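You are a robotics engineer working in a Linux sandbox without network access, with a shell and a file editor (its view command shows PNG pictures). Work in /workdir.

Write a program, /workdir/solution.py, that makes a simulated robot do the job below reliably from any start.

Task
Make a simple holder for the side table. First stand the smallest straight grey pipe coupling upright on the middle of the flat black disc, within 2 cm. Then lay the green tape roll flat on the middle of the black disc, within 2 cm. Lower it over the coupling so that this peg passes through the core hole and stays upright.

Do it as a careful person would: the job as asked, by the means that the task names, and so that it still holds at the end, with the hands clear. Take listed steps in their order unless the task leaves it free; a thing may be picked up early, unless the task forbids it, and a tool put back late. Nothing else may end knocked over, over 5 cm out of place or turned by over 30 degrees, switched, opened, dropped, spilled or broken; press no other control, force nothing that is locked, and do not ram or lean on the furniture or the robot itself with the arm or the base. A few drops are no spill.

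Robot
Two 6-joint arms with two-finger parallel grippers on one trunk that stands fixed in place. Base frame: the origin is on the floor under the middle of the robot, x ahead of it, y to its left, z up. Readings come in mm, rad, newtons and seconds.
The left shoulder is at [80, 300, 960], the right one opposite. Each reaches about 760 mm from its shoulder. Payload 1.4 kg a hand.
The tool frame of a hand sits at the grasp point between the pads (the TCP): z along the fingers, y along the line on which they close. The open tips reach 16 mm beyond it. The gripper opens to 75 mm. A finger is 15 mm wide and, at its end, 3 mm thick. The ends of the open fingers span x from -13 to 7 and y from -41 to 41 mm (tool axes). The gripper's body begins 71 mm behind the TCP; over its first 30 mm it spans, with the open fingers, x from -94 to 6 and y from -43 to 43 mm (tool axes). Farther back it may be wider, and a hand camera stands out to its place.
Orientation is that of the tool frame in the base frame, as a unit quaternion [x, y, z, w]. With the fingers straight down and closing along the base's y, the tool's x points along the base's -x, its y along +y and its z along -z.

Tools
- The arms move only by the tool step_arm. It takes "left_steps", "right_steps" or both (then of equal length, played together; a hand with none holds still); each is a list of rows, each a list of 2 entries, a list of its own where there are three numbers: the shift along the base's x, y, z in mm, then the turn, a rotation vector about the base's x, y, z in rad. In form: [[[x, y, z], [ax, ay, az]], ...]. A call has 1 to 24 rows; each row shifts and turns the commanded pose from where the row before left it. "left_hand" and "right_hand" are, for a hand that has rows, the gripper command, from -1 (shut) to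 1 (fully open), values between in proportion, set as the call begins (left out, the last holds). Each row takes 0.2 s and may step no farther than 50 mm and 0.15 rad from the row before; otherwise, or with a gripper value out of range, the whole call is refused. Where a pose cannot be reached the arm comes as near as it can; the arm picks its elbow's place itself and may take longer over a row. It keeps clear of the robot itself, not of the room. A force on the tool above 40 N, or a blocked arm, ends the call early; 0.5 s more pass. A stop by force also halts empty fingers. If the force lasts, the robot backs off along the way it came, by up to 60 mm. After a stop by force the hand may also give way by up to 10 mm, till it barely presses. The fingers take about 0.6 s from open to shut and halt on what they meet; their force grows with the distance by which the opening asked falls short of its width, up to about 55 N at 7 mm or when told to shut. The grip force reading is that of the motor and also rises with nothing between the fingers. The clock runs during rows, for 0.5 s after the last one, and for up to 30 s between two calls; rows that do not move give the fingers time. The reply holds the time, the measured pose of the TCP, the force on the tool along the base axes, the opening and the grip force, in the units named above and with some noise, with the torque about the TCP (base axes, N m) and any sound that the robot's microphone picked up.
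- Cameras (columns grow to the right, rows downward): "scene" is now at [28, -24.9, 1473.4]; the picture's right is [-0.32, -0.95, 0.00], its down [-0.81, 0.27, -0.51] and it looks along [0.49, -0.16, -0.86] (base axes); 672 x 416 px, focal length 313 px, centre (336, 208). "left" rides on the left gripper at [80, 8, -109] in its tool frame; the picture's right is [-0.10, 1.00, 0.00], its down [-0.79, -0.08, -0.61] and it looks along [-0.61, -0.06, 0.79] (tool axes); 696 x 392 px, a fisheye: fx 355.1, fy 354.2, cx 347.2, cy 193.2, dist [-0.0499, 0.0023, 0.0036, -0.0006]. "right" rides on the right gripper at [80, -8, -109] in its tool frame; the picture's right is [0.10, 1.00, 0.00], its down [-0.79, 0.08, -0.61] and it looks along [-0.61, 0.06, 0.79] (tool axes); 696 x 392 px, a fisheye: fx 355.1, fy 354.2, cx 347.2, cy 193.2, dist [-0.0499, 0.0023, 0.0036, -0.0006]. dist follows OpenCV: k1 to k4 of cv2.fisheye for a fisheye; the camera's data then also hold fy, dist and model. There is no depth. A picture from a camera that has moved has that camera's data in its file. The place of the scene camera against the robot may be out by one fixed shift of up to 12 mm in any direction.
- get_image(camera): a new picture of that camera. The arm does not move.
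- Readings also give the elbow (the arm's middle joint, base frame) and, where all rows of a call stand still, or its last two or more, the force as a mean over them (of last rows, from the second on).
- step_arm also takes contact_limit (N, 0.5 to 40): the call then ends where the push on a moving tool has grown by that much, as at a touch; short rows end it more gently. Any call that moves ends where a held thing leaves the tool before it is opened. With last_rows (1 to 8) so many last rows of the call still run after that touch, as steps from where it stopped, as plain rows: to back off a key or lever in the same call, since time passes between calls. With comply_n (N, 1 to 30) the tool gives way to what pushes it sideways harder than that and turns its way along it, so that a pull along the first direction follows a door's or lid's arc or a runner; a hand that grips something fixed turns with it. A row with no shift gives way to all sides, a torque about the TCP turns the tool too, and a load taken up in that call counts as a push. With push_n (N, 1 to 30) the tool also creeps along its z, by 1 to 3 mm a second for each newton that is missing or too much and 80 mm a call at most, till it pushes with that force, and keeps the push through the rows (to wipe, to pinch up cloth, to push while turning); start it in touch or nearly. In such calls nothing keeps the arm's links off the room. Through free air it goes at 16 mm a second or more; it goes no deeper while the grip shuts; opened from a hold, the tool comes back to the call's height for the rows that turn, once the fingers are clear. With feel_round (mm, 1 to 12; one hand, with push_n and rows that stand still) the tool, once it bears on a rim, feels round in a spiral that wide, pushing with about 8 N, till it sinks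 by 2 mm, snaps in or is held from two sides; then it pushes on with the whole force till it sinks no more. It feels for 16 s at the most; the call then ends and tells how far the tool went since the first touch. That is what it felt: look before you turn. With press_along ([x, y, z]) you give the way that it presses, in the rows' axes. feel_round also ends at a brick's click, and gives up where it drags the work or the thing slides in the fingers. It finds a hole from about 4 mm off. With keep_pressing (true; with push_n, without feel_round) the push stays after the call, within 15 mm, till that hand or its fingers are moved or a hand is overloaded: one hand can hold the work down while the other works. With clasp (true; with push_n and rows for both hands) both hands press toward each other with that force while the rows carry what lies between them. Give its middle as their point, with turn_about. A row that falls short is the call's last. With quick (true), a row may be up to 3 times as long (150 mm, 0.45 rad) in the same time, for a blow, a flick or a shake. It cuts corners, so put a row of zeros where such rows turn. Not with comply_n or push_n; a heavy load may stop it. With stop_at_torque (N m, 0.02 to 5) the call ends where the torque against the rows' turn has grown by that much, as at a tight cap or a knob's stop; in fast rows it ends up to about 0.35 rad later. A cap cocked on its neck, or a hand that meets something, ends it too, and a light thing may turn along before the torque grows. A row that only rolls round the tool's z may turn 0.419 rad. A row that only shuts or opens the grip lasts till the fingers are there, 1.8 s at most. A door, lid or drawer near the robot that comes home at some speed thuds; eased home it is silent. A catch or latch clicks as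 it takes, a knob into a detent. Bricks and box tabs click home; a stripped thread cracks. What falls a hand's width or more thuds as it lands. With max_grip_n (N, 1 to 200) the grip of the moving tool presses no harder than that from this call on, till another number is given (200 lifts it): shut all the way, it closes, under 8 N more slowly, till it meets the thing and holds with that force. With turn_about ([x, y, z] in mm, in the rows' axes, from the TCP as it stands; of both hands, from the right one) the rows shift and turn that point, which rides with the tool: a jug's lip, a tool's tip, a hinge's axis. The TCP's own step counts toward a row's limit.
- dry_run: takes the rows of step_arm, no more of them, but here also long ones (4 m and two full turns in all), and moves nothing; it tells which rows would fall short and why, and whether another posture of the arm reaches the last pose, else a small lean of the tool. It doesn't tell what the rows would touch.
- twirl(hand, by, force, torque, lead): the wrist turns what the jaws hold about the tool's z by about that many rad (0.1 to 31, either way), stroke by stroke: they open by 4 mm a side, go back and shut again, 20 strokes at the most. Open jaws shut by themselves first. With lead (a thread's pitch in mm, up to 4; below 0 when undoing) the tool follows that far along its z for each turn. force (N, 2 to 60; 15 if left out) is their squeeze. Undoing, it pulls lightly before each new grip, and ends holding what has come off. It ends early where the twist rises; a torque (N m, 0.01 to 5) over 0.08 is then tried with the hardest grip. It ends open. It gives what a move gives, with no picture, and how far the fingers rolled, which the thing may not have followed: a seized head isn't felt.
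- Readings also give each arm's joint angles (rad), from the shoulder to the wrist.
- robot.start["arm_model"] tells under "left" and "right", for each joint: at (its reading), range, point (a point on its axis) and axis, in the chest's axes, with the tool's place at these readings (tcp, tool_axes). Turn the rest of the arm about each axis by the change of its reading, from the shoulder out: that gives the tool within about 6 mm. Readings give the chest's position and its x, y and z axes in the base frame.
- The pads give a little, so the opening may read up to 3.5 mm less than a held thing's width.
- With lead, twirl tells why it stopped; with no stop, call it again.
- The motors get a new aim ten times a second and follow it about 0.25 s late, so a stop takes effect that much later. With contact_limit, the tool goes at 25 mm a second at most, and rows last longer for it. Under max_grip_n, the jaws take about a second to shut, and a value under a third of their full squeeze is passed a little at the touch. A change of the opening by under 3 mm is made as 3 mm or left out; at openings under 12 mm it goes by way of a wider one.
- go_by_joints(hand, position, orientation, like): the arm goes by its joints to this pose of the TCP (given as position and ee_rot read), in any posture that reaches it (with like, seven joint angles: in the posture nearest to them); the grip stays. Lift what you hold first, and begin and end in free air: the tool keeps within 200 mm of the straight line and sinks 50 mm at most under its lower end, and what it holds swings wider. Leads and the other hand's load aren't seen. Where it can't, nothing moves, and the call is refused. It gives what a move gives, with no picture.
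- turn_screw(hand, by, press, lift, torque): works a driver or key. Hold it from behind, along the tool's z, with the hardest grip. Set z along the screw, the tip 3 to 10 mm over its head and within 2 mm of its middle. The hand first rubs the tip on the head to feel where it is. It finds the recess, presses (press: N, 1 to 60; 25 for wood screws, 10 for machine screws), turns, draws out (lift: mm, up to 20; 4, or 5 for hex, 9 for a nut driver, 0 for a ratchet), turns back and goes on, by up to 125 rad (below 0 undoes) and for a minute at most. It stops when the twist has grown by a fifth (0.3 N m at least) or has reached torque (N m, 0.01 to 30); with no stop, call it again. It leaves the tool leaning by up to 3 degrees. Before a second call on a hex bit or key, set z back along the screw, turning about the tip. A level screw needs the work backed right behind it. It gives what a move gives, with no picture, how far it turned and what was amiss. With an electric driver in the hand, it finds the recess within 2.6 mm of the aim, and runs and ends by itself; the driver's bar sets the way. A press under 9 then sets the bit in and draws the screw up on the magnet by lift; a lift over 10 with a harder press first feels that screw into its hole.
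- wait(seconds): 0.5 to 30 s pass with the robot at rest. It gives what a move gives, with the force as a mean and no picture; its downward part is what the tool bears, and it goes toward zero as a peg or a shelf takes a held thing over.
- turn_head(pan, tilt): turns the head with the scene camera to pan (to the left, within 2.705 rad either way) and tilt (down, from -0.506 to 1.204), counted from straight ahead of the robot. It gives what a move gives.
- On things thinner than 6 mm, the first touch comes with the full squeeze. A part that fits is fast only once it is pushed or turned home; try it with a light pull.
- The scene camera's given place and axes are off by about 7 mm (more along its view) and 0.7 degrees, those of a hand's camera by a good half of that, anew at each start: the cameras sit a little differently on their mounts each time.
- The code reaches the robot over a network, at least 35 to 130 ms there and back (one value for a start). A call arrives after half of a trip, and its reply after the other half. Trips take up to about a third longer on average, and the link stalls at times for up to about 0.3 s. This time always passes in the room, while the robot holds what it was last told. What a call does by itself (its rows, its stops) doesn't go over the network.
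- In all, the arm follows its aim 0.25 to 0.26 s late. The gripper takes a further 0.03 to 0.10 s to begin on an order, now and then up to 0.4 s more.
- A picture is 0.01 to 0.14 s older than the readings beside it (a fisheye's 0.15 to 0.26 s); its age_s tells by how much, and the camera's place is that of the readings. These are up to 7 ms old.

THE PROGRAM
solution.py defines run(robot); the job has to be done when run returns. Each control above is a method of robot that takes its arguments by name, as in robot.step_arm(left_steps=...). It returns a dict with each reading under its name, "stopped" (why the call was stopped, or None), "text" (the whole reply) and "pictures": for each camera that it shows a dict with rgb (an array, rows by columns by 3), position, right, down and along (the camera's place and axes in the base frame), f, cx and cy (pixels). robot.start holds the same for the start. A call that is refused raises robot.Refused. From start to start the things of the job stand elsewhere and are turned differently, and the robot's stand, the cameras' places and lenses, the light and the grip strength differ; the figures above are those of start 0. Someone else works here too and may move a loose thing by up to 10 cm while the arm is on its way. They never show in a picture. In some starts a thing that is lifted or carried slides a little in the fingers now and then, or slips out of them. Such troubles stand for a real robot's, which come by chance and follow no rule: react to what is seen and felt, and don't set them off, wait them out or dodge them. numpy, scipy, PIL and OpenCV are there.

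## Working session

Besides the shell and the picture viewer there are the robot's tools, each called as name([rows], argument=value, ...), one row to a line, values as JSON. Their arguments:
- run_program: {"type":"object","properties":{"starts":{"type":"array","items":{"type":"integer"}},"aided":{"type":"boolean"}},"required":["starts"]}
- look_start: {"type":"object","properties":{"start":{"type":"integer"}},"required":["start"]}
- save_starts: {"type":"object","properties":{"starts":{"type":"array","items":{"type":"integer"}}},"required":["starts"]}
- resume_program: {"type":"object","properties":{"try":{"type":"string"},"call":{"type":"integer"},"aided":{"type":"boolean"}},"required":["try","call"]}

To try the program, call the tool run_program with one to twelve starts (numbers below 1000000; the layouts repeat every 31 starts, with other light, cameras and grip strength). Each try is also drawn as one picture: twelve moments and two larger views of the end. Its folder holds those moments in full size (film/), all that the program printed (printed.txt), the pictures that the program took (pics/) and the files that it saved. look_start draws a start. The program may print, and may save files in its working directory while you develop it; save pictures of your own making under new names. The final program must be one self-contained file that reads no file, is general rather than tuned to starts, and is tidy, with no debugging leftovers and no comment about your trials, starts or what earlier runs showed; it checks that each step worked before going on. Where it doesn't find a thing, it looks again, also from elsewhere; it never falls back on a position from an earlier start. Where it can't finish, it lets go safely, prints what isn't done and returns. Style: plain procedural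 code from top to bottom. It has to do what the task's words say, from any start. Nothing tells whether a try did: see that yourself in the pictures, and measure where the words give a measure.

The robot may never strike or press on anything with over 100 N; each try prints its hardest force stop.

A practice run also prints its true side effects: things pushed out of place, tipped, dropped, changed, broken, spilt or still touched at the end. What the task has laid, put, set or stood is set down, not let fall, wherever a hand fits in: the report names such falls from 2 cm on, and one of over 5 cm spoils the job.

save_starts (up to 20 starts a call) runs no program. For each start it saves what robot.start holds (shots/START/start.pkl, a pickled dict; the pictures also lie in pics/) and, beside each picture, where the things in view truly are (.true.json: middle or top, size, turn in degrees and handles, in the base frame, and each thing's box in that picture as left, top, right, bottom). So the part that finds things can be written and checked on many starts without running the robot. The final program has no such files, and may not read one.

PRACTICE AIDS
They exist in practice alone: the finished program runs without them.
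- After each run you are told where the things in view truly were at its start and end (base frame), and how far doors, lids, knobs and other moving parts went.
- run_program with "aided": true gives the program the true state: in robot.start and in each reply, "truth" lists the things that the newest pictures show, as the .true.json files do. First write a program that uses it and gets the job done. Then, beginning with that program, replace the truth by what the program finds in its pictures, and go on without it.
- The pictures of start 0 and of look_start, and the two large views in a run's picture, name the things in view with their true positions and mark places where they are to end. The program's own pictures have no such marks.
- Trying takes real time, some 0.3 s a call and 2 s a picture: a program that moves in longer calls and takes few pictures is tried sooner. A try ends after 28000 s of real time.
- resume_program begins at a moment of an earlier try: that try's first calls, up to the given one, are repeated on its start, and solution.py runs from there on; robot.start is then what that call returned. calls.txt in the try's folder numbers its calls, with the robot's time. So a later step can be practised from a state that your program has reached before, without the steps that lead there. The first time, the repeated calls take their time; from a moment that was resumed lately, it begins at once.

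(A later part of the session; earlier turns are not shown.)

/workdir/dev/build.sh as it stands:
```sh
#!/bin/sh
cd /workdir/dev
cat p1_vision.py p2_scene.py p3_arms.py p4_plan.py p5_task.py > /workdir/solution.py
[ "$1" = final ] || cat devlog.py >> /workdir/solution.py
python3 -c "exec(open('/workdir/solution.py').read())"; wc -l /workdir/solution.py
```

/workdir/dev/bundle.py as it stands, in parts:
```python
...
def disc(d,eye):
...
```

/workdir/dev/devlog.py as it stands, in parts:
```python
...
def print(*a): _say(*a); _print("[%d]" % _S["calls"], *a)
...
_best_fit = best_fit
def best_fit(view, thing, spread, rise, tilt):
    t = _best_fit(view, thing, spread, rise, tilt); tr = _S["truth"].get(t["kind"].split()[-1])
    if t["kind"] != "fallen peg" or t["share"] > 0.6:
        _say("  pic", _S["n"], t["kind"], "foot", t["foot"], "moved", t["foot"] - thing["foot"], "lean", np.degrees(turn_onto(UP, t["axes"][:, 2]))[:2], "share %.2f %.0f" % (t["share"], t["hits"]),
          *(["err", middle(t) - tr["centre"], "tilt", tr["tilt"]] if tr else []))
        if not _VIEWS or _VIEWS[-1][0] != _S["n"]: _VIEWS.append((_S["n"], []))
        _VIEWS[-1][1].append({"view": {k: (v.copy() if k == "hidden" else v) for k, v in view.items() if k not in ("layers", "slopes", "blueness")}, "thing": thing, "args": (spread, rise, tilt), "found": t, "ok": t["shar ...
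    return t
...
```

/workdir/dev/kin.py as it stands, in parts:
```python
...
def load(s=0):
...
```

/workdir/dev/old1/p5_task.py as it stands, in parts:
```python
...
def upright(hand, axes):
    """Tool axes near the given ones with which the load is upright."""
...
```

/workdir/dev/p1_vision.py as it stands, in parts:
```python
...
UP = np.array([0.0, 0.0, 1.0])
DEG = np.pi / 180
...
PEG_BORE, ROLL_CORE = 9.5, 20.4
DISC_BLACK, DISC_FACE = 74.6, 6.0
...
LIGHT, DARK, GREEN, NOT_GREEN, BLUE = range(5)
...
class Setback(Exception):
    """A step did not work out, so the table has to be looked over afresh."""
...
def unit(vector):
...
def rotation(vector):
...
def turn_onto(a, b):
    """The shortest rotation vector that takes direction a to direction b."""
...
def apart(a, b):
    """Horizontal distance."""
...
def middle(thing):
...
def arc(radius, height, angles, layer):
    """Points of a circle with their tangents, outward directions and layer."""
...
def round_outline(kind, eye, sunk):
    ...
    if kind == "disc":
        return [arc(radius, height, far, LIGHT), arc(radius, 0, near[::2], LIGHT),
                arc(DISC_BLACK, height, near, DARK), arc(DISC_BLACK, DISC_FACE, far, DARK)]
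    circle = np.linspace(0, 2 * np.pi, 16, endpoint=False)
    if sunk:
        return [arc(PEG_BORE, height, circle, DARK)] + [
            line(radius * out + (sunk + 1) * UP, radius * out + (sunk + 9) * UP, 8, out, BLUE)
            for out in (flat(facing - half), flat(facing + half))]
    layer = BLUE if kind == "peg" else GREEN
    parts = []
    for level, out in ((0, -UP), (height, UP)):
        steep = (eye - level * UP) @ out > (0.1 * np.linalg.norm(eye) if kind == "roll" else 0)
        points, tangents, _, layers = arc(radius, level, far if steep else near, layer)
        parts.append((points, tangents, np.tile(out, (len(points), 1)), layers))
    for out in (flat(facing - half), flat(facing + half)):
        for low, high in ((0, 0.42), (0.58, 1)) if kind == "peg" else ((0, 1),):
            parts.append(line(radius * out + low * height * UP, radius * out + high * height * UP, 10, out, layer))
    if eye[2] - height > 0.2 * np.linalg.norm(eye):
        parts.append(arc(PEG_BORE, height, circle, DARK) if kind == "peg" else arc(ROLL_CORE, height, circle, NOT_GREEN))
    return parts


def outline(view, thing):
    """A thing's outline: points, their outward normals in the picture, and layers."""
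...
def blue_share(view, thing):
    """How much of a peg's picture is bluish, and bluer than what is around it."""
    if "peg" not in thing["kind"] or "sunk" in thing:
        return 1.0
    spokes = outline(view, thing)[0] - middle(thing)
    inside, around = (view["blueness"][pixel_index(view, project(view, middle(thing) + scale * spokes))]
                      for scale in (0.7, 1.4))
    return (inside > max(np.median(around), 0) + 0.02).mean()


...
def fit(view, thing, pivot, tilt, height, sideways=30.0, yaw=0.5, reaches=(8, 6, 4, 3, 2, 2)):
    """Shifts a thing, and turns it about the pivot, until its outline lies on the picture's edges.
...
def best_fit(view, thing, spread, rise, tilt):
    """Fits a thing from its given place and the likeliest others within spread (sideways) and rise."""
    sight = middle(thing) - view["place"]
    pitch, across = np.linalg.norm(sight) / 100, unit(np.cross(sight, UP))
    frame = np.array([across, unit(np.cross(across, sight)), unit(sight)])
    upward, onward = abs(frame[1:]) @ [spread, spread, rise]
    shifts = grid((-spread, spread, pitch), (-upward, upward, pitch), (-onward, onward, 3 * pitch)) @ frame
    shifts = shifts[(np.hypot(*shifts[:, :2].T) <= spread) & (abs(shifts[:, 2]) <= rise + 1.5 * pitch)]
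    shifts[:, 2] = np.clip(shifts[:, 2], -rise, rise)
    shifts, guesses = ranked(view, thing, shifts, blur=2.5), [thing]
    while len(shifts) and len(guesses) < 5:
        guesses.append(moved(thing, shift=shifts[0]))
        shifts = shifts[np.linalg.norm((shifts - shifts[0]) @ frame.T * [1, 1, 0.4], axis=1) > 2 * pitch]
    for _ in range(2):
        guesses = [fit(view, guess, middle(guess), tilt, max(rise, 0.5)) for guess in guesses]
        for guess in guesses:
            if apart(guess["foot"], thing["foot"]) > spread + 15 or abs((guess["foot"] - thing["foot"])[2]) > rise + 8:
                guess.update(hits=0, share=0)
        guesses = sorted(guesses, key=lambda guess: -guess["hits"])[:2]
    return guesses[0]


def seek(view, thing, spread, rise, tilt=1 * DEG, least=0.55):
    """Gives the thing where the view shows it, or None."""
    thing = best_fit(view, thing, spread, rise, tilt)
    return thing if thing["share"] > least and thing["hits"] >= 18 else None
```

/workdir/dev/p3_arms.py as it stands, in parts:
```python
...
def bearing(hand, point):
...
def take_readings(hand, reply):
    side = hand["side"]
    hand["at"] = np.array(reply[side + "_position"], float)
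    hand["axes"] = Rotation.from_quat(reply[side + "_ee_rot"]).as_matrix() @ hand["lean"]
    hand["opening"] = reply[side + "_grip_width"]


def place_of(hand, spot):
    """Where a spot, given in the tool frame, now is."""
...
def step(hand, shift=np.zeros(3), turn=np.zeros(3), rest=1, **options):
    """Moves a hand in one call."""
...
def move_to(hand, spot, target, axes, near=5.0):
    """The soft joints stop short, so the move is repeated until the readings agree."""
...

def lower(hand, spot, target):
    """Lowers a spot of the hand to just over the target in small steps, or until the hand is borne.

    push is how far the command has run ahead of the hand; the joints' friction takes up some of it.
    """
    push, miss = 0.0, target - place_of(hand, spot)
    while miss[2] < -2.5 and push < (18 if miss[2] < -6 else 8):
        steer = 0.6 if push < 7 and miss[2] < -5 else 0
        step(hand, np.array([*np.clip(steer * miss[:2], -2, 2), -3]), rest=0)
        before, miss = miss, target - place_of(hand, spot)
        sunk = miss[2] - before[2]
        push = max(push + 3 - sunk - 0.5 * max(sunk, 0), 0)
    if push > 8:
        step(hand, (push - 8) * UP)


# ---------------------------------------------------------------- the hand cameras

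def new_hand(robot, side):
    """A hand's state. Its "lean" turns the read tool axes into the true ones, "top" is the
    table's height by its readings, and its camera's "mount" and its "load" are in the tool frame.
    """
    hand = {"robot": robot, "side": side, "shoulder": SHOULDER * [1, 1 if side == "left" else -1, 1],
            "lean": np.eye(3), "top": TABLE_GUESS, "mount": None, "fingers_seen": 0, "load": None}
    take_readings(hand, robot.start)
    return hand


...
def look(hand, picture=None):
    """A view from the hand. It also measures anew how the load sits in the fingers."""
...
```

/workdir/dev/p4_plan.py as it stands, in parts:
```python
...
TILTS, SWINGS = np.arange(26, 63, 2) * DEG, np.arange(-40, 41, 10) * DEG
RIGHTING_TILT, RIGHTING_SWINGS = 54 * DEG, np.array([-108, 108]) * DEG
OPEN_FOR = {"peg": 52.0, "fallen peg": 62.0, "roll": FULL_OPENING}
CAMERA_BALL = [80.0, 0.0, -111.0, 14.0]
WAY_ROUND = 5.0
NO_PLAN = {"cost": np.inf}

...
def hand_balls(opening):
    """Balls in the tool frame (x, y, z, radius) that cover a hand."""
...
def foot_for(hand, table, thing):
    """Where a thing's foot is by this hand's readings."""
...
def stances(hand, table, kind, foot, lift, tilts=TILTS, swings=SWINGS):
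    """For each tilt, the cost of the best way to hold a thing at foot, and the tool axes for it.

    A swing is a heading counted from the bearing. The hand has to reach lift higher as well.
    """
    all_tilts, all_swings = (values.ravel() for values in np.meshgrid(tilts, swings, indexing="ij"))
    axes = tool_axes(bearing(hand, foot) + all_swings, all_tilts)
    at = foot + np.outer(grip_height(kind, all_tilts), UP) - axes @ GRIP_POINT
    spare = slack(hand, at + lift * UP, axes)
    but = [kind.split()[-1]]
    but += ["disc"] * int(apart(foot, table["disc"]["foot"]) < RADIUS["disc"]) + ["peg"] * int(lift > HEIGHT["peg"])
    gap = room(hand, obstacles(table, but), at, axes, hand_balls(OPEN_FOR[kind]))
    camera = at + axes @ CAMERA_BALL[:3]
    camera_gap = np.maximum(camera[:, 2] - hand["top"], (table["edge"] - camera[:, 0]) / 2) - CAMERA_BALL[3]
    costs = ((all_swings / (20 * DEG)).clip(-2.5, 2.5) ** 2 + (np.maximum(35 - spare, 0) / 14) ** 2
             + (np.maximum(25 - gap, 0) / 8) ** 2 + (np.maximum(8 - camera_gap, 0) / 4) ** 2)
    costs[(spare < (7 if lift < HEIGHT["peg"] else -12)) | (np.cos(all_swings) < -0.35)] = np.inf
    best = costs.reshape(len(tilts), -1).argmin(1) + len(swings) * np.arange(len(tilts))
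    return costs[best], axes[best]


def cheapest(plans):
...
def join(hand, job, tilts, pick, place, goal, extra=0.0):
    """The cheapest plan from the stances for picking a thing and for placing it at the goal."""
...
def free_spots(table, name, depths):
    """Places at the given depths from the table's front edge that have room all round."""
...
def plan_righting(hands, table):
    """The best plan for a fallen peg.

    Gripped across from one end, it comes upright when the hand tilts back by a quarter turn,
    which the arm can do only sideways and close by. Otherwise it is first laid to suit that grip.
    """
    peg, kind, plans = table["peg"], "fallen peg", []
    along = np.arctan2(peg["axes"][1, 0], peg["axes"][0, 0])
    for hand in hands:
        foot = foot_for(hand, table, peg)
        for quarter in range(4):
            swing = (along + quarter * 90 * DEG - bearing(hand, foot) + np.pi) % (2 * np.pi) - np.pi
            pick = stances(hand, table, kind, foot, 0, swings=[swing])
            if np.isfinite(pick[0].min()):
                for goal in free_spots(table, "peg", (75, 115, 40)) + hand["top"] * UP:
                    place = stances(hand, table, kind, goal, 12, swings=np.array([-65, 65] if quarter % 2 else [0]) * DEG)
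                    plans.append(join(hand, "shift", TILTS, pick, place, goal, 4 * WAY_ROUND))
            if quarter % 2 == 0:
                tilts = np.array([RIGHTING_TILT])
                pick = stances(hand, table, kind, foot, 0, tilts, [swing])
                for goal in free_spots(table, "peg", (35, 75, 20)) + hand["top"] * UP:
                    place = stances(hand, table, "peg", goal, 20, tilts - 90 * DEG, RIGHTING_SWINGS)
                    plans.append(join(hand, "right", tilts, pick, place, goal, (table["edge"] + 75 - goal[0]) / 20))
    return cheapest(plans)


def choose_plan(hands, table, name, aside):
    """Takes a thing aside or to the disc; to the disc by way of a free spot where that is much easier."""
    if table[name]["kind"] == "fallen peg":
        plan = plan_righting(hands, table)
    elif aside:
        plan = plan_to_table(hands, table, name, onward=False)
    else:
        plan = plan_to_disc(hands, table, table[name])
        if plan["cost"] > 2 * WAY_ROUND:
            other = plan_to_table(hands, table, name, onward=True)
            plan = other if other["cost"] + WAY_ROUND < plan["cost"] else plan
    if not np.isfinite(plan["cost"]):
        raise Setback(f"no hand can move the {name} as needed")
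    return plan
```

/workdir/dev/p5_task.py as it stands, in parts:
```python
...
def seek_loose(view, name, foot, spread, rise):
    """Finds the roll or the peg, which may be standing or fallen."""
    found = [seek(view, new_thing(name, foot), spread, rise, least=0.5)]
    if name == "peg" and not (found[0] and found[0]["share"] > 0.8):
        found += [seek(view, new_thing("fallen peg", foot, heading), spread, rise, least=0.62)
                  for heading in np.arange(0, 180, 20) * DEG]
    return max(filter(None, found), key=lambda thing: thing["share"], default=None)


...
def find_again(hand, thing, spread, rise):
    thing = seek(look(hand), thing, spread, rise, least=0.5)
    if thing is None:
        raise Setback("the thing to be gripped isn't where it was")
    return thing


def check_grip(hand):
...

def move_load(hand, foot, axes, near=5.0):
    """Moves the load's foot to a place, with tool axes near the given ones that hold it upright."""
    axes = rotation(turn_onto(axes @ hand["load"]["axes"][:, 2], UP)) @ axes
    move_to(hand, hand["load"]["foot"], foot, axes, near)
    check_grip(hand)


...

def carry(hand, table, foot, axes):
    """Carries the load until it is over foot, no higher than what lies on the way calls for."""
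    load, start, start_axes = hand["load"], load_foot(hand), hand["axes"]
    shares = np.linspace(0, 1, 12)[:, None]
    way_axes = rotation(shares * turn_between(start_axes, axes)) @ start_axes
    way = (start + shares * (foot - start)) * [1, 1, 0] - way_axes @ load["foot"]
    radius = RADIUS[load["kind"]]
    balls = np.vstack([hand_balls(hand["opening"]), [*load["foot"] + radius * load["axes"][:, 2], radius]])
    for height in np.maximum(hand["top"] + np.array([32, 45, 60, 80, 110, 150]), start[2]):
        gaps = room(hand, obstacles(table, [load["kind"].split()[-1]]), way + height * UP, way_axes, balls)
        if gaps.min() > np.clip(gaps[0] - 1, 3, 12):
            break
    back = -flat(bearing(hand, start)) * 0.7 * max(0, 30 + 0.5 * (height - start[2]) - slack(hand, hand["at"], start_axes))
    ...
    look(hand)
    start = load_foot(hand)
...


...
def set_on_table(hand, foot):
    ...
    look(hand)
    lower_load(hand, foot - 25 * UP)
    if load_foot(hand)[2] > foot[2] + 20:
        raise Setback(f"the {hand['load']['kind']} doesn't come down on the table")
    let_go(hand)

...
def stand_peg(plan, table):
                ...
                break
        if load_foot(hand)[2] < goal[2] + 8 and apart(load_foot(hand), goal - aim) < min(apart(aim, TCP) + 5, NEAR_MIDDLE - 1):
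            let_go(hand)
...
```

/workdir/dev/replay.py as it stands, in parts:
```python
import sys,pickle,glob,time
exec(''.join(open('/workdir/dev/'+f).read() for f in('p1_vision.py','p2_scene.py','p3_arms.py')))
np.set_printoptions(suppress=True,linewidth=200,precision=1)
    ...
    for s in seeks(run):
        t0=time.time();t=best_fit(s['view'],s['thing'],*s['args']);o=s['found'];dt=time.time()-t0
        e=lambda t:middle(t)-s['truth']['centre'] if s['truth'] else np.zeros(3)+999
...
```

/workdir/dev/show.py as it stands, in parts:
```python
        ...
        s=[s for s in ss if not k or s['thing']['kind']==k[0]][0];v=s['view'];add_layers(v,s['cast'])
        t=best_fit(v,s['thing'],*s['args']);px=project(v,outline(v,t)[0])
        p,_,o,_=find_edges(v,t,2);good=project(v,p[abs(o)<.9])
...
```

```bash
cd /workdir/dev; cat > t_fz.py <<'E'
import pickle,glob,sys,numpy as np
np.set_printoptions(suppress=True,linewidth=200,precision=1)
for run in sorted(sum([glob.glob('../runs/'+a) for a in sys.argv[1:]],[])):
    L=pickle.load(open(run+'/log.pkl','rb'))['log'];seqs=[];cur=[];z0=None
    for name,k,r in L:
        side='left' if 'left_steps' in k else 'right'
        if name=='step_arm' and len(k[side+'_steps'])==1 and k[side+'_steps'][0][0][2]==-3:
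            cur.append((z0[side]-r[side+'_position'][2],r[side+'_contact_force'][2]))
        elif cur: seqs.append(np.array(cur));cur=[]
        if 'left_position' in r: z0={s:r[s+'_position'][2] for s in('left','right')}
    free=[];mp=[]
    for s in seqs:
        last=np.where(s[:,0]>1.5)[0]
        if len(last):
            free+=list(s[:last[-1],1]);p=0;m=0
            for d in s[:last[-1],0]: p=max(p+3-d-.5*max(d,0),0);m=max(m,p)
            mp.append(m)
    print(run[-9:],len(seqs),'free Fz pct',np.percentile(free,[50,95,100]),'max push free %.0f'%max(mp),'end Fz',np.array([s[-1,1] for s in seqs]).round()[:14],'max step',max(s[:,0].max() for s in seqs).round())
E
python3 t_fz.py '008*'; cd ../runs/008_start29;  awk '/PLAN right thread/{f++} f==1' dev.txt | awk '/^carry/{g=1} g' | grep -v " cmd " | sed 's/  */ /g' | cut -c1-140 | head -50
```

```text
08_start1 4 free Fz pct [1.4 2.2 2.9] max push free 11 end Fz [6. 2. 1. 1.] max step 7.0
8_start13 4 free Fz pct [1.2 2.  2.7] max push free 8 end Fz [2. 5. 1. 1.] max step 8.0
8_start18 3 free Fz pct [0.5 2.1 2.5] max push free 8 end Fz [ 1.  0. -0.] max step 9.0
8_start26 4 free Fz pct [0.2 2.1 2.2] max push free 14 end Fz [ 1.  2.  0. -0.] max step 10.0
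8_start29 15 free Fz pct [1.2 2.6 3.6] max push free 16 end Fz [ 6.  8. 10.  5.  8.  7.  8.  7.  9.  4.  2. -0.  1.  6.] max step 14.0
08_start3 4 free Fz pct [1.1 1.7 1.8] max push free 7 end Fz [2. 1. 0. 2.] max step 9.0
08_start6 4 free Fz pct [1.2 2.1 2.6] max push free 5 end Fz [2. 2. 0. 2.] max step 5.0
08_start8 3 free Fz pct [1.1 2.2 2.5] max push free 10 end Fz [ 2. -0.  2.] max step 10.0
carry call 362
 pic 50 roll foot [ 588.2 -334.5 891.2] moved [ 0.1 -0.1 0.1] lean [-0.3 0. ] share 0.94 64 err [ 3.2 -1.5 -2.3] tilt 0
 load in tool [14.6 -0.2 16.4] [-87. 0.7 -49.3] slack 181 tilt 60.5
 pic 51 roll foot [ 661. -135.3 882.3] moved [-0.1 -0. -4.4] lean [0. 0.3] share 0.93 63 err [ 2. 0.7 -1.2] tilt 1
 load in tool [18.5 -0.2 18.5] [-87. 1. -49.3] slack 91 tilt 60.2
 pic 51 disc foot [ 759.1 -103.4 859.8] moved [0.1 1.9 1.6] lean [ 0. -0.6] share 0.76 74 err [1.1 0.6 0.9] tilt 0
 pic 52 roll foot [ 685.3 -121.9 925.7] moved [ 0. -0. -0.1] lean [0. 1.] share 0.93 63 err [ 2.4 1.1 -0.8] tilt 1
 load in tool [18.6 -0.2 18.6] [-87.2 0.9 -49. ] slack 53 tilt 59.7
 pic 52 disc foot [ 760.1 -103.4 858.6] moved [ 1.5 0. -0.2] lean [0. 0.2] share 0.67 65 err [ 2.1 0.6 -0.3] tilt 0
lower call 379
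 pic 53 roll foot [ 749.3 -107.1 919.9] moved [ 0. -0. 0.] lean [ 1.1 -3.4] share 0.93 63 err [ 2.8 -2.3 0.4] tilt 3
 load in tool [18.6 -0.2 18.6] [-87.2 0.9 -49. ] slack 9 tilt 64.2
 pic 53 disc foot [ 761. -106.7 860.5] moved [ 0.5 -3.3 1.6] lean [ 0.1 -0.3] share 0.58 39 err [ 3. -2.7 1.6] tilt 0
 pic 53 peg foot [ 749.8 -110.3 866.3] moved [-0.5 0. -0.1] lean [0.1 0. ] share 0.93 50 err [ 1.8 -3.3 -0.1] tilt 1
line_up call 382
 pic 54 roll foot [ 750.1 -110.1 920.2] moved [-0. -0. 0.] lean [ 1. -3.1] share 0.93 63 err [ 3.5 -3.3 0.6] tilt 3
 load in tool [18.6 -0.3 18.5] [-87.1 0.9 -49.1] slack 8 tilt 63.9
 pic 54 disc foot [ 760.4 -107.4 860.5] moved [-0.1 -0.6 0.1] lean [-0. -0.1] share 0.57 38 err [ 2.4 -3.4 1.6] tilt 0
 pic 54 peg foot [ 750.4 -110.5 866.4] moved [ 0.9 0.3 -0.1] lean [0.2 0.1] share 0.89 48 err [ 2.4 -3.5 -0. ] tilt 1
line_up call 386
lower call 386
 pic 55 roll foot [ 750.1 -110.8 913.4] moved [ 0. 0. -0.] lean [ 1.1 -3. ] share 0.91 62 err [ 2.7 -3. 0.9] tilt 4
 load in tool [18.6 -0.2 18.6] [-87.2 0.9 -49. ] slack 10 tilt 63.8
 pic 55 disc foot [ 760.7 -106.7 860.3] moved [ 0.4 0.7 -0.1] lean [-0. 0.3] share 0.59 45 err [ 2.7 -2.7 1.4] tilt 0
 pic 55 peg foot [ 751.1 -109.9 866.5] moved [-0.1 -0.1 0.1] lean [0.1 0.2] share 0.96 65 err [ 3.2 -2.9 0.1] tilt 1
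line_up call 391
lower call 393
 pic 56 roll foot [ 752.8 -109.3 878.5] moved [-0.2 -0.1 0. ] lean [ 1.6 -5. ] share 0.94 64 err [ 2.9 -1.6 -0.1] tilt 5
 load in tool [18.6 -0.3 18.4] [-87.1 0.9 -49.2] slack 21 tilt 65.7
lower call 418
 pic 57 roll foot [ 752.8 -109.7 880. ] moved [-0. -0. -0.] lean [ 1.7 -5.6] share 0.94 64 err [ 2.9 -2. -0.6] tilt 6
 load in tool [18.6 -0.3 18.4] [-87.1 0.9 -49.1] slack 23 tilt 66.4
let_go call 427
scene {'disc': array([ 762.9, -113.8, 861. ]), 'edge': 482.0, 'roll': array([ 754. , -116.9, 861. ]), 'peg': array([ 505.2, -692.2, 861. ]),
 pic 59 disc foot [ 756.8 -103.5 856.5] moved [-6.1 10.3 -3.9] lean [-0.1 0.4] share 0.90 114 err [-1.2 0.5 -2.4] tilt 0
 pic 59 roll foot [ 750.1 -107. 864.8] moved [-7.7 -3.8 0.3] lean [0. 0.] share 0.85 71 err [ 0.1 1. -1.7] tilt 1
 pic 59 peg foot [ 750.8 -106.6 864.8] moved [ 0.6 0.3 -0. ] lean [0. 0.] share 0.88 28 err [-0.2 0.4 -1.6] tilt 1
inspected right lean [ 0.9 -0.6 -0.5] top 858.5 mount [ 81.3 -7. -105.9] 84.0
Done: the coupling stands on the middle of the disc, with the roll around it.
cpu 45 pics 59
```

```bash
cd /workdir/dev; python3 - <<'E'
s=open('p3_arms.py').read()
s=s.replace('''    hand["opening"] = reply[side + "_grip_width"]
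''','''    hand["opening"], hand["borne"] = reply[side + "_grip_width"], reply[side + "_contact_force"][2]
''')
a=s.index('def lower(');b=s.index('# ---------------------------------------------------------------- the hand cameras')
s=s[:a]+'''def lower(hand, spot, target):
    """Lowers a spot of the hand to just over the target in small steps, or until the hand is borne.

    push is how far the command has run ahead of the hand; the joints' friction takes up some of it.
    """
    push, miss = 0.0, target - place_of(hand, spot)
    while miss[2] < -2.5 and push < (5 if hand["borne"] > 5 else 10 if miss[2] > -5 else 24):
        steer = 0.6 if push < 7 and miss[2] < -5 else 0
        step(hand, np.array([*np.clip(steer * miss[:2], -2, 2), -3]), rest=0)
        before, miss = miss, target - place_of(hand, spot)
        sunk = miss[2] - before[2]
        push = max(push + 3 - sunk - 0.5 * max(sunk, 0), 0)
    if push > 11:
        step(hand, (push - 8) * UP)


'''+s[b:]
open('p3_arms.py','w').write(s)
s=open('p5_task.py').read()
a=s.index('def move_load');b=s.index('def carry(')
s=s[:a]+'''def camera_dip(hand, axes):
    """How far the camera would reach below the table's top with the load standing on the disc."""
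    return CAMERA_BALL[3] + 1 - DISC_FACE - (axes @ (CAMERA_BALL[:3] - hand["load"]["foot"]))[2]


def move_load(hand, foot, axes, near=5.0):
    """Moves the load's foot to a place, with tool axes near the given ones that hold it upright.

    A load that has turned in the fingers is left leaning a little rather than have the camera hang low.
    """
    axes = rotation(turn_onto(axes @ hand["load"]["axes"][:, 2], UP)) @ axes
    axes = rotation(np.clip(camera_dip(hand, axes) / 2.3, 0, 8) * DEG * unit(np.cross(UP, axes[:, 2]))) @ axes
    move_to(hand, hand["load"]["foot"], foot, axes, near)
    check_grip(hand)


def lower_load(hand, foot):
    """Lowers the load over the disc, stopping before the camera would touch the table."""
    lowest = hand["top"] + DISC_FACE + camera_dip(hand, hand["axes"]) - 1
    lower(hand, hand["load"]["foot"], np.array([*foot[:2], max(foot[2], lowest)]))
    check_grip(hand)


'''+s[b:]
s=s.replace('''    lower_load(hand, foot - 25 * UP)
''','''    lower(hand, hand["load"]["foot"], foot - 25 * UP)
''')
s=s.replace('goal[2] + 8 and apart','goal[2] + 11 and apart')
open('p5_task.py','w').write(s)
E
./build.sh
```

```text
1222 /workdir/solution.py
```

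resume_program(try="runs/006_start13", call=344, aided=true)

```text
start 13: the program ran to its end; ended at 790 s after 181 calls; force stops 0; side effects: coupling tipped; picture: runs/009_start13/film.png
truly, at the start (base frame, mm): pipe coupling middle [531.0, 155.0, 880.0], turned -125.0 degrees; reactor disc middle [732.0, 94.0, 863.0], turned -108.0 degrees; insulating tape middle [572.0, -263.0, 869.0], turned -118.0 degrees; thread tape middle [730.0, -250.0, 868.0], turned -180.0 degrees; parts tray middle [720.0, 520.0, 915.0], turned -177.0 degrees; pipe coupling middle [691.0, 579.0, 892.0], turned -176.0 degrees; pipe elbow middle [786.0, 445.0, 883.0], turned -167.0 degrees
truly, at the end (base frame, mm): pipe coupling middle [616.0, -20.0, 875.0], turned 122.0 degrees; reactor disc middle [732.0, 94.0, 863.0], turned -108.0 degrees; insulating tape middle [560.0, -71.0, 869.0], turned -97.0 degrees
[16] PLAN right right fallen peg cost 8.1 tilt 54 [613. -27.] -> [ 552. -350.]
[21] Setback: the thing to be gripped isn't where it was.
[34] PLAN right right fallen peg cost 8.1 tilt 54 [615. -25.] -> [ 552. -350.]
[40] Setback: the thing to be gripped isn't where it was.
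[54] PLAN right right fallen peg cost 8.1 tilt 54 [612. -27.] -> [ 557. -350.]
[60] Setback: the thing to be gripped isn't where it was.
[73] PLAN right right fallen peg cost 8.1 tilt 54 [617. -25.] -> [ 551. -350.]
[79] Setback: the thing to be gripped isn't where it was.
[93] PLAN right right fallen peg cost 8.0 tilt 54 [616. -25.] -> [ 552. -350.]
[99] Setback: the thing to be gripped isn't where it was.
[113] PLAN right right fallen peg cost 8.1 tilt 54 [613. -27.] -> [ 554. -350.]
[119] Setback: the thing to be gripped isn't where it was.
[133] PLAN right right fallen peg cost 8.0 tilt 54 [617. -25.] -> [ 551. -350.]
[139] Setback: the thing to be gripped isn't where it was.
[152] PLAN right right fallen peg cost 8.0 tilt 54 [616. -25.] -> [ 552. -350.]
[158] Setback: the thing to be gripped isn't where it was.
[172] PLAN right right fallen peg cost 8.1 tilt 54 [615. -26.] -> [ 554. -350.]
[178] Setback: the thing to be gripped isn't where it was.
[181] Not done: the coupling doesn't stand on the middle of the disc, and the roll doesn't lie around the coupling.
[181] cpu 46 pics 37
```

```bash
cd /workdir/dev; sed -n '/PLAN/,/Setback/p' ../runs/009_start13/dev.txt | sed 's/  */ /g' | cut -c1-150| head -12; ls ../runs/009_start13/pics | head -20
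```

```text
PLAN right right fallen peg cost 8.1 tilt 54 [613. -27.] -> [ 552. -350.]
pick_up call 16
 17 t472 r cmd [66.4 0.3 -2.4] [ 16. -24. 14.4] at [554.0, -76.0, 987.7] F [5. 2. 1.] g 74.6 
 18 t474 r cmd [0. 0. 0.] at [552.9, -76.2, 986.6] F [ 0. 2. -1.] g 61.8 
 19 t475 r cmd [ -3.9 -7.2 -52.5] [ 0.9 -1.1 -0.8] at [550.1, -83.7, 940.6] F [3. 2. 1.] g 61.8 
Setback: the thing to be gripped isn't where it was.
PLAN right right fallen peg cost 8.1 tilt 54 [615. -25.] -> [ 552. -350.]
pick_up call 34
 35 t509 r cmd [65.3 3.9 -3.1] [ 16.6 -22.9 15.9] at [556.2, -76.7, 988.9] F [4. 1. 0.] g 74.8 
 36 t511 r cmd [0. 0. 0.] at [555.8, -77.0, 988.3] F [ 1. 1. -1.] g 61.8 
 37 t512 r cmd [ -3.2 -6.2 -54.1] at [552.7, -82.2, 946.7] F [1. 1. 2.] g 61.8 
 38 t513 r cmd [ -0.3 -1.1 -12.6] at [552.1, -84.5, 933.7] F [0. 0. 1.] g 61.8 
389_scene.json
389_scene.png
392_right.json
392_right.png
397_left.json
397_left.png
403_right.json
403_right.png
408_right.json
408_right.png
413_scene.json
413_scene.png
416_left.json
416_left.png
421_right.json
421_right.png
428_right.json
428_right.png
434_scene.json
434_scene.png
```

```bash
cd /workdir/runs/009_start13/pics; python3 -c "
import cv2,numpy as np
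cv2.imwrite('/tmp/m.png',np.hstack([cv2.imread(f)[::-1,::-1] for f in('403_right.png','408_right.png')]))"
```

```text
(no output)
```

View /tmp/m.png

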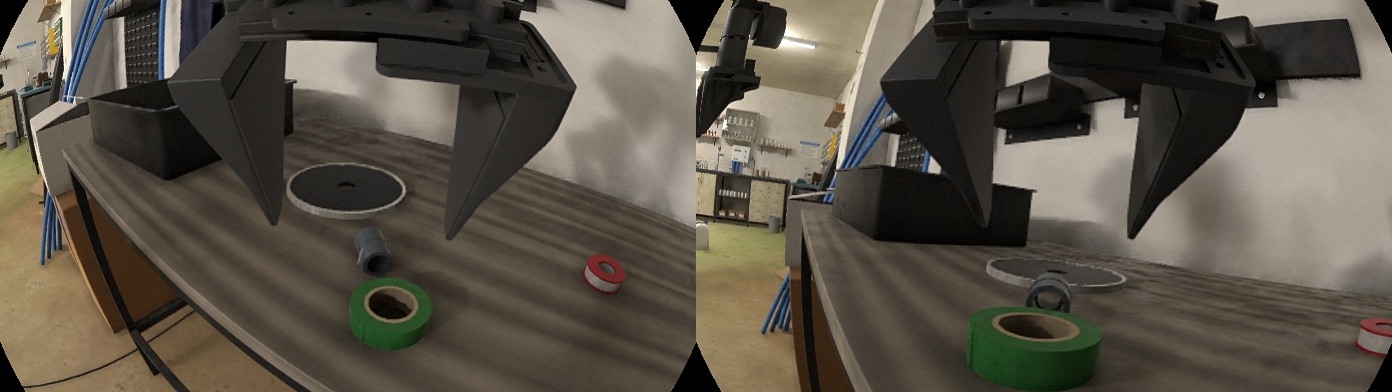

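```bash
cd /workdir/dev; python3 - <<'E'
s=open('p1_vision.py').read()
s=s.replace('''    layer = BLUE if kind == "peg" else GREEN
''','''    if kind == "peg" and np.hypot(eye[0], eye[1]) < 1.5 * radius:
        return [arc(radius, height, np.arange(48) * 7.5 * DEG, BLUE), arc(PEG_BORE, height, circle, DARK)]
    layer = BLUE if kind == "peg" else GREEN
''')
s=s.replace('''        points, tangents, _, layers = arc(radius, level, far if steep else near, layer)
        parts.append((points, tangents, np.tile(out, (len(points), 1)), layers))
''','''        points, tangents, outs, layers = arc(radius, level, far if steep else near, layer)
        parts.append((points, tangents, outs + out, layers))
''')
s=s.replace('''    spokes = outline(view, thing)[0] - middle(thing)
''','''    points, _, layers = outline(view, thing)
    spokes = points[layers == BLUE] - middle(thing)
''').replace('for scale in (0.7, 1.4))','for scale in (0.75, 1.4))')
s=s.replace('''def best_fit(view, thing, spread, rise, tilt):''','''def best_fit(view, thing, spread, rise, tilt, yaw):''')
s=s.replace('''fit(view, guess, middle(guess), tilt, max(rise, 0.5))''','''fit(view, guess, middle(guess), tilt, max(rise, 0.5), yaw=yaw)''')
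s=s.replace('''def seek(view, thing, spread, rise, tilt=1 * DEG, least=0.55):''','''def seek(view, thing, spread, rise, tilt=1 * DEG, yaw=1 * DEG, least=0.55):''')
s=s.replace('''best_fit(view, thing, spread, rise, tilt)
''','''best_fit(view, thing, spread, rise, tilt, yaw)
''')
open('p1_vision.py','w').write(s)

s=open('p3_arms.py').read()
s=s.replace('''    table's height by its readings, and its camera's "mount" and its "load" are in the tool frame.
''','''    table's height by its readings, and its camera's "mount" and its "load" are in the tool frame.
    "blind" lists the places and tool axes at which its camera lost sight of a thing.
''').replace('''"fingers_seen": 0, "load": None}''','''"fingers_seen": 0, "load": None, "blind": []}''')
open('p3_arms.py','w').write(s)

s=open('p4_plan.py').read()
s=s.replace('''CAMERA_BALL = [80.0, 0.0, -111.0, 14.0]
''','''CAMERA_BALL = [80.0, 0.0, -111.0, 14.0]
LINE_OF_SIGHT = [[57.0, 0.0, -70.0, 0.0], [35.0, 0.0, -30.0, 0.0]]
''')
s=s.replace('''at, axes, hand_balls(OPEN_FOR[kind]))''','''at, axes, np.vstack([hand_balls(OPEN_FOR[kind]), LINE_OF_SIGHT]))''')
s=s.replace('''    costs[(spare''','''    for place, blind_axes in hand["blind"]:
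        costs += 8 * (apart(place, foot) < 20) * (axes[:, :, 2] @ blind_axes[:, 2] > np.cos(12 * DEG))
    costs[(spare''')
a=s.index('    peg, kind, plans = table["peg"], "fallen peg", []');b=s.index('def choose_plan')
s=s[:a]+'''    peg, kind, tilts, plans = table["peg"], "fallen peg", np.array([RIGHTING_TILT]), []
    along = np.arctan2(peg["axes"][1, 0], peg["axes"][0, 0])
    for hand in hands:
        foot, stands = foot_for(hand, table, peg), []
        for goal in free_spots(table, "peg", (35, 75, 20)) + hand["top"] * UP:
            cost, axes = stances(hand, table, "peg", goal, 20, tilts - 90 * DEG, RIGHTING_SWINGS)
            stands.append((cost + (table["edge"] + 75 - goal[0]) / 20, axes, goal))
        ahead = min([stand[0][0] for stand in stands] + [50]) + 2 * WAY_ROUND
        for quarter in range(4):
            swing = (along + quarter * 90 * DEG - bearing(hand, foot) + np.pi) % (2 * np.pi) - np.pi
            pick = stances(hand, table, kind, foot, 0, swings=[swing])
            for goal in free_spots(table, "peg", (75, 115, 40)) + hand["top"] * UP:
                place = stances(hand, table, kind, goal, 12, swings=np.array([-65, 65] if quarter % 2 else [0]) * DEG)
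                plans.append(join(hand, "shift", TILTS, pick, place, goal, ahead + apart(goal, foot) / 200))
            if quarter % 2 == 0:
                pick = stances(hand, table, kind, foot, 0, tilts, [swing])
                plans += [join(hand, "right", tilts, pick, stand, stand[2]) for stand in stands]
    return cheapest(plans)


'''+s[b:]
open('p4_plan.py','w').write(s)

s=open('p5_task.py').read()
s=s.replace('''spread, rise, least=0.62)''','''spread, rise, yaw=20 * DEG, least=0.62)''')
s=s.replace('''    thing = seek(look(hand), thing, spread, rise, least=0.5)
    if thing is None:
        raise Setback("the thing to be gripped isn't where it was")
    return thing
''','''    found = seek(look(hand), thing, spread, rise, least=0.5)
    if found is None:
        hand["blind"].append((thing["foot"], hand["axes"]))
        raise Setback(f"the {thing['kind']} isn't seen where it was")
    return found
''')
open('p5_task.py','w').write(s)
s=open('devlog.py').read()
s=s.replace('def best_fit(view, thing, spread, rise, tilt):\n    t = _best_fit(view, thing, spread, rise, tilt)','def best_fit(view, thing, spread, rise, tilt, yaw):\n    t = _best_fit(view, thing, spread, rise, tilt, yaw)').replace('"args": (spread, rise, tilt)','"args": (spread, rise, tilt, yaw)').replace('or t["share"] > 0.6:','or t["share"] > 0.6 or yaw < 5 * DEG:')
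s=s.replace('''"share %.2f %.0f" % (t["share"], t["hits"]),''','''"share %.2f %.0f" % (t["share"], t["hits"]), *(["yaw %.0f" % np.degrees(np.arctan2(*t["axes"][1::-1, 0]))] if t["kind"] == "fallen peg" else []),''')
open('devlog.py','w').write(s)
E
sed -i "s/best_fit(s\['view'\],s\['thing'\],\*s\['args'\])/best_fit(s['view'],s['thing'],*(*s['args'],DEG)[:4])/" replay.py
sed -i "s/best_fit(v,s\['thing'\],\*s\['args'\])/best_fit(v,s['thing'],*(*s['args'],DEG)[:4])/" show.py
./build.sh
```

```text
1230 /workdir/solution.py
```

resume_program(try="runs/006_start13", call=344, aided=true)

```text
start 13: the program ran to its end; ended at 923 s after 324 calls; force stops 0; side effects: coupling tipped; picture: runs/010_start13/film.png
truly, at the start (base frame, mm): pipe coupling middle [531.0, 155.0, 880.0], turned -125.0 degrees; reactor disc middle [732.0, 94.0, 863.0], turned -108.0 degrees; insulating tape middle [572.0, -263.0, 869.0], turned -118.0 degrees; thread tape middle [730.0, -250.0, 868.0], turned -180.0 degrees; parts tray middle [720.0, 520.0, 915.0], turned -177.0 degrees; pipe coupling middle [691.0, 579.0, 892.0], turned -176.0 degrees; pipe elbow middle [786.0, 445.0, 883.0], turned -167.0 degrees
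truly, at the end (base frame, mm): pipe coupling middle [722.0, 97.0, 886.0], turned 60.0 degrees; reactor disc middle [732.0, 94.0, 863.0], turned -108.0 degrees; insulating tape middle [722.0, 98.0, 876.0], turned -90.0 degrees
[16] PLAN right shift fallen peg cost 22.9 tilt 40 [614. -26.] -> [554.  50.]
[21] Setback: the fallen peg isn't seen where it was.
[34] PLAN right right fallen peg cost 26.4 tilt 54 [613. -26.] -> [ 552. -350.]
[43] Setback: the fallen peg isn't seen where it was.
[57] PLAN right shift fallen peg cost 31.2 tilt 40 [615. -25.] -> [554.  50.]
[62] Setback: the fallen peg isn't seen where it was.
[75] PLAN left shift fallen peg cost 34.4 tilt 48 [614. -26.] -> [552. 100.]
[131] PLAN left right fallen peg cost 9.0 tilt 54 [554. 106.] -> [552. 250.]
[195] PLAN left stand peg cost 2.3 tilt 60 [551. 252.] -> [723.  97.]
[253] PLAN left thread roll cost 4.2 tilt 58 [560. -76.] -> [722.  96.]
[324] Done: the coupling stands on the middle of the disc, with the roll around it.
[324] cpu 61 pics 61
```

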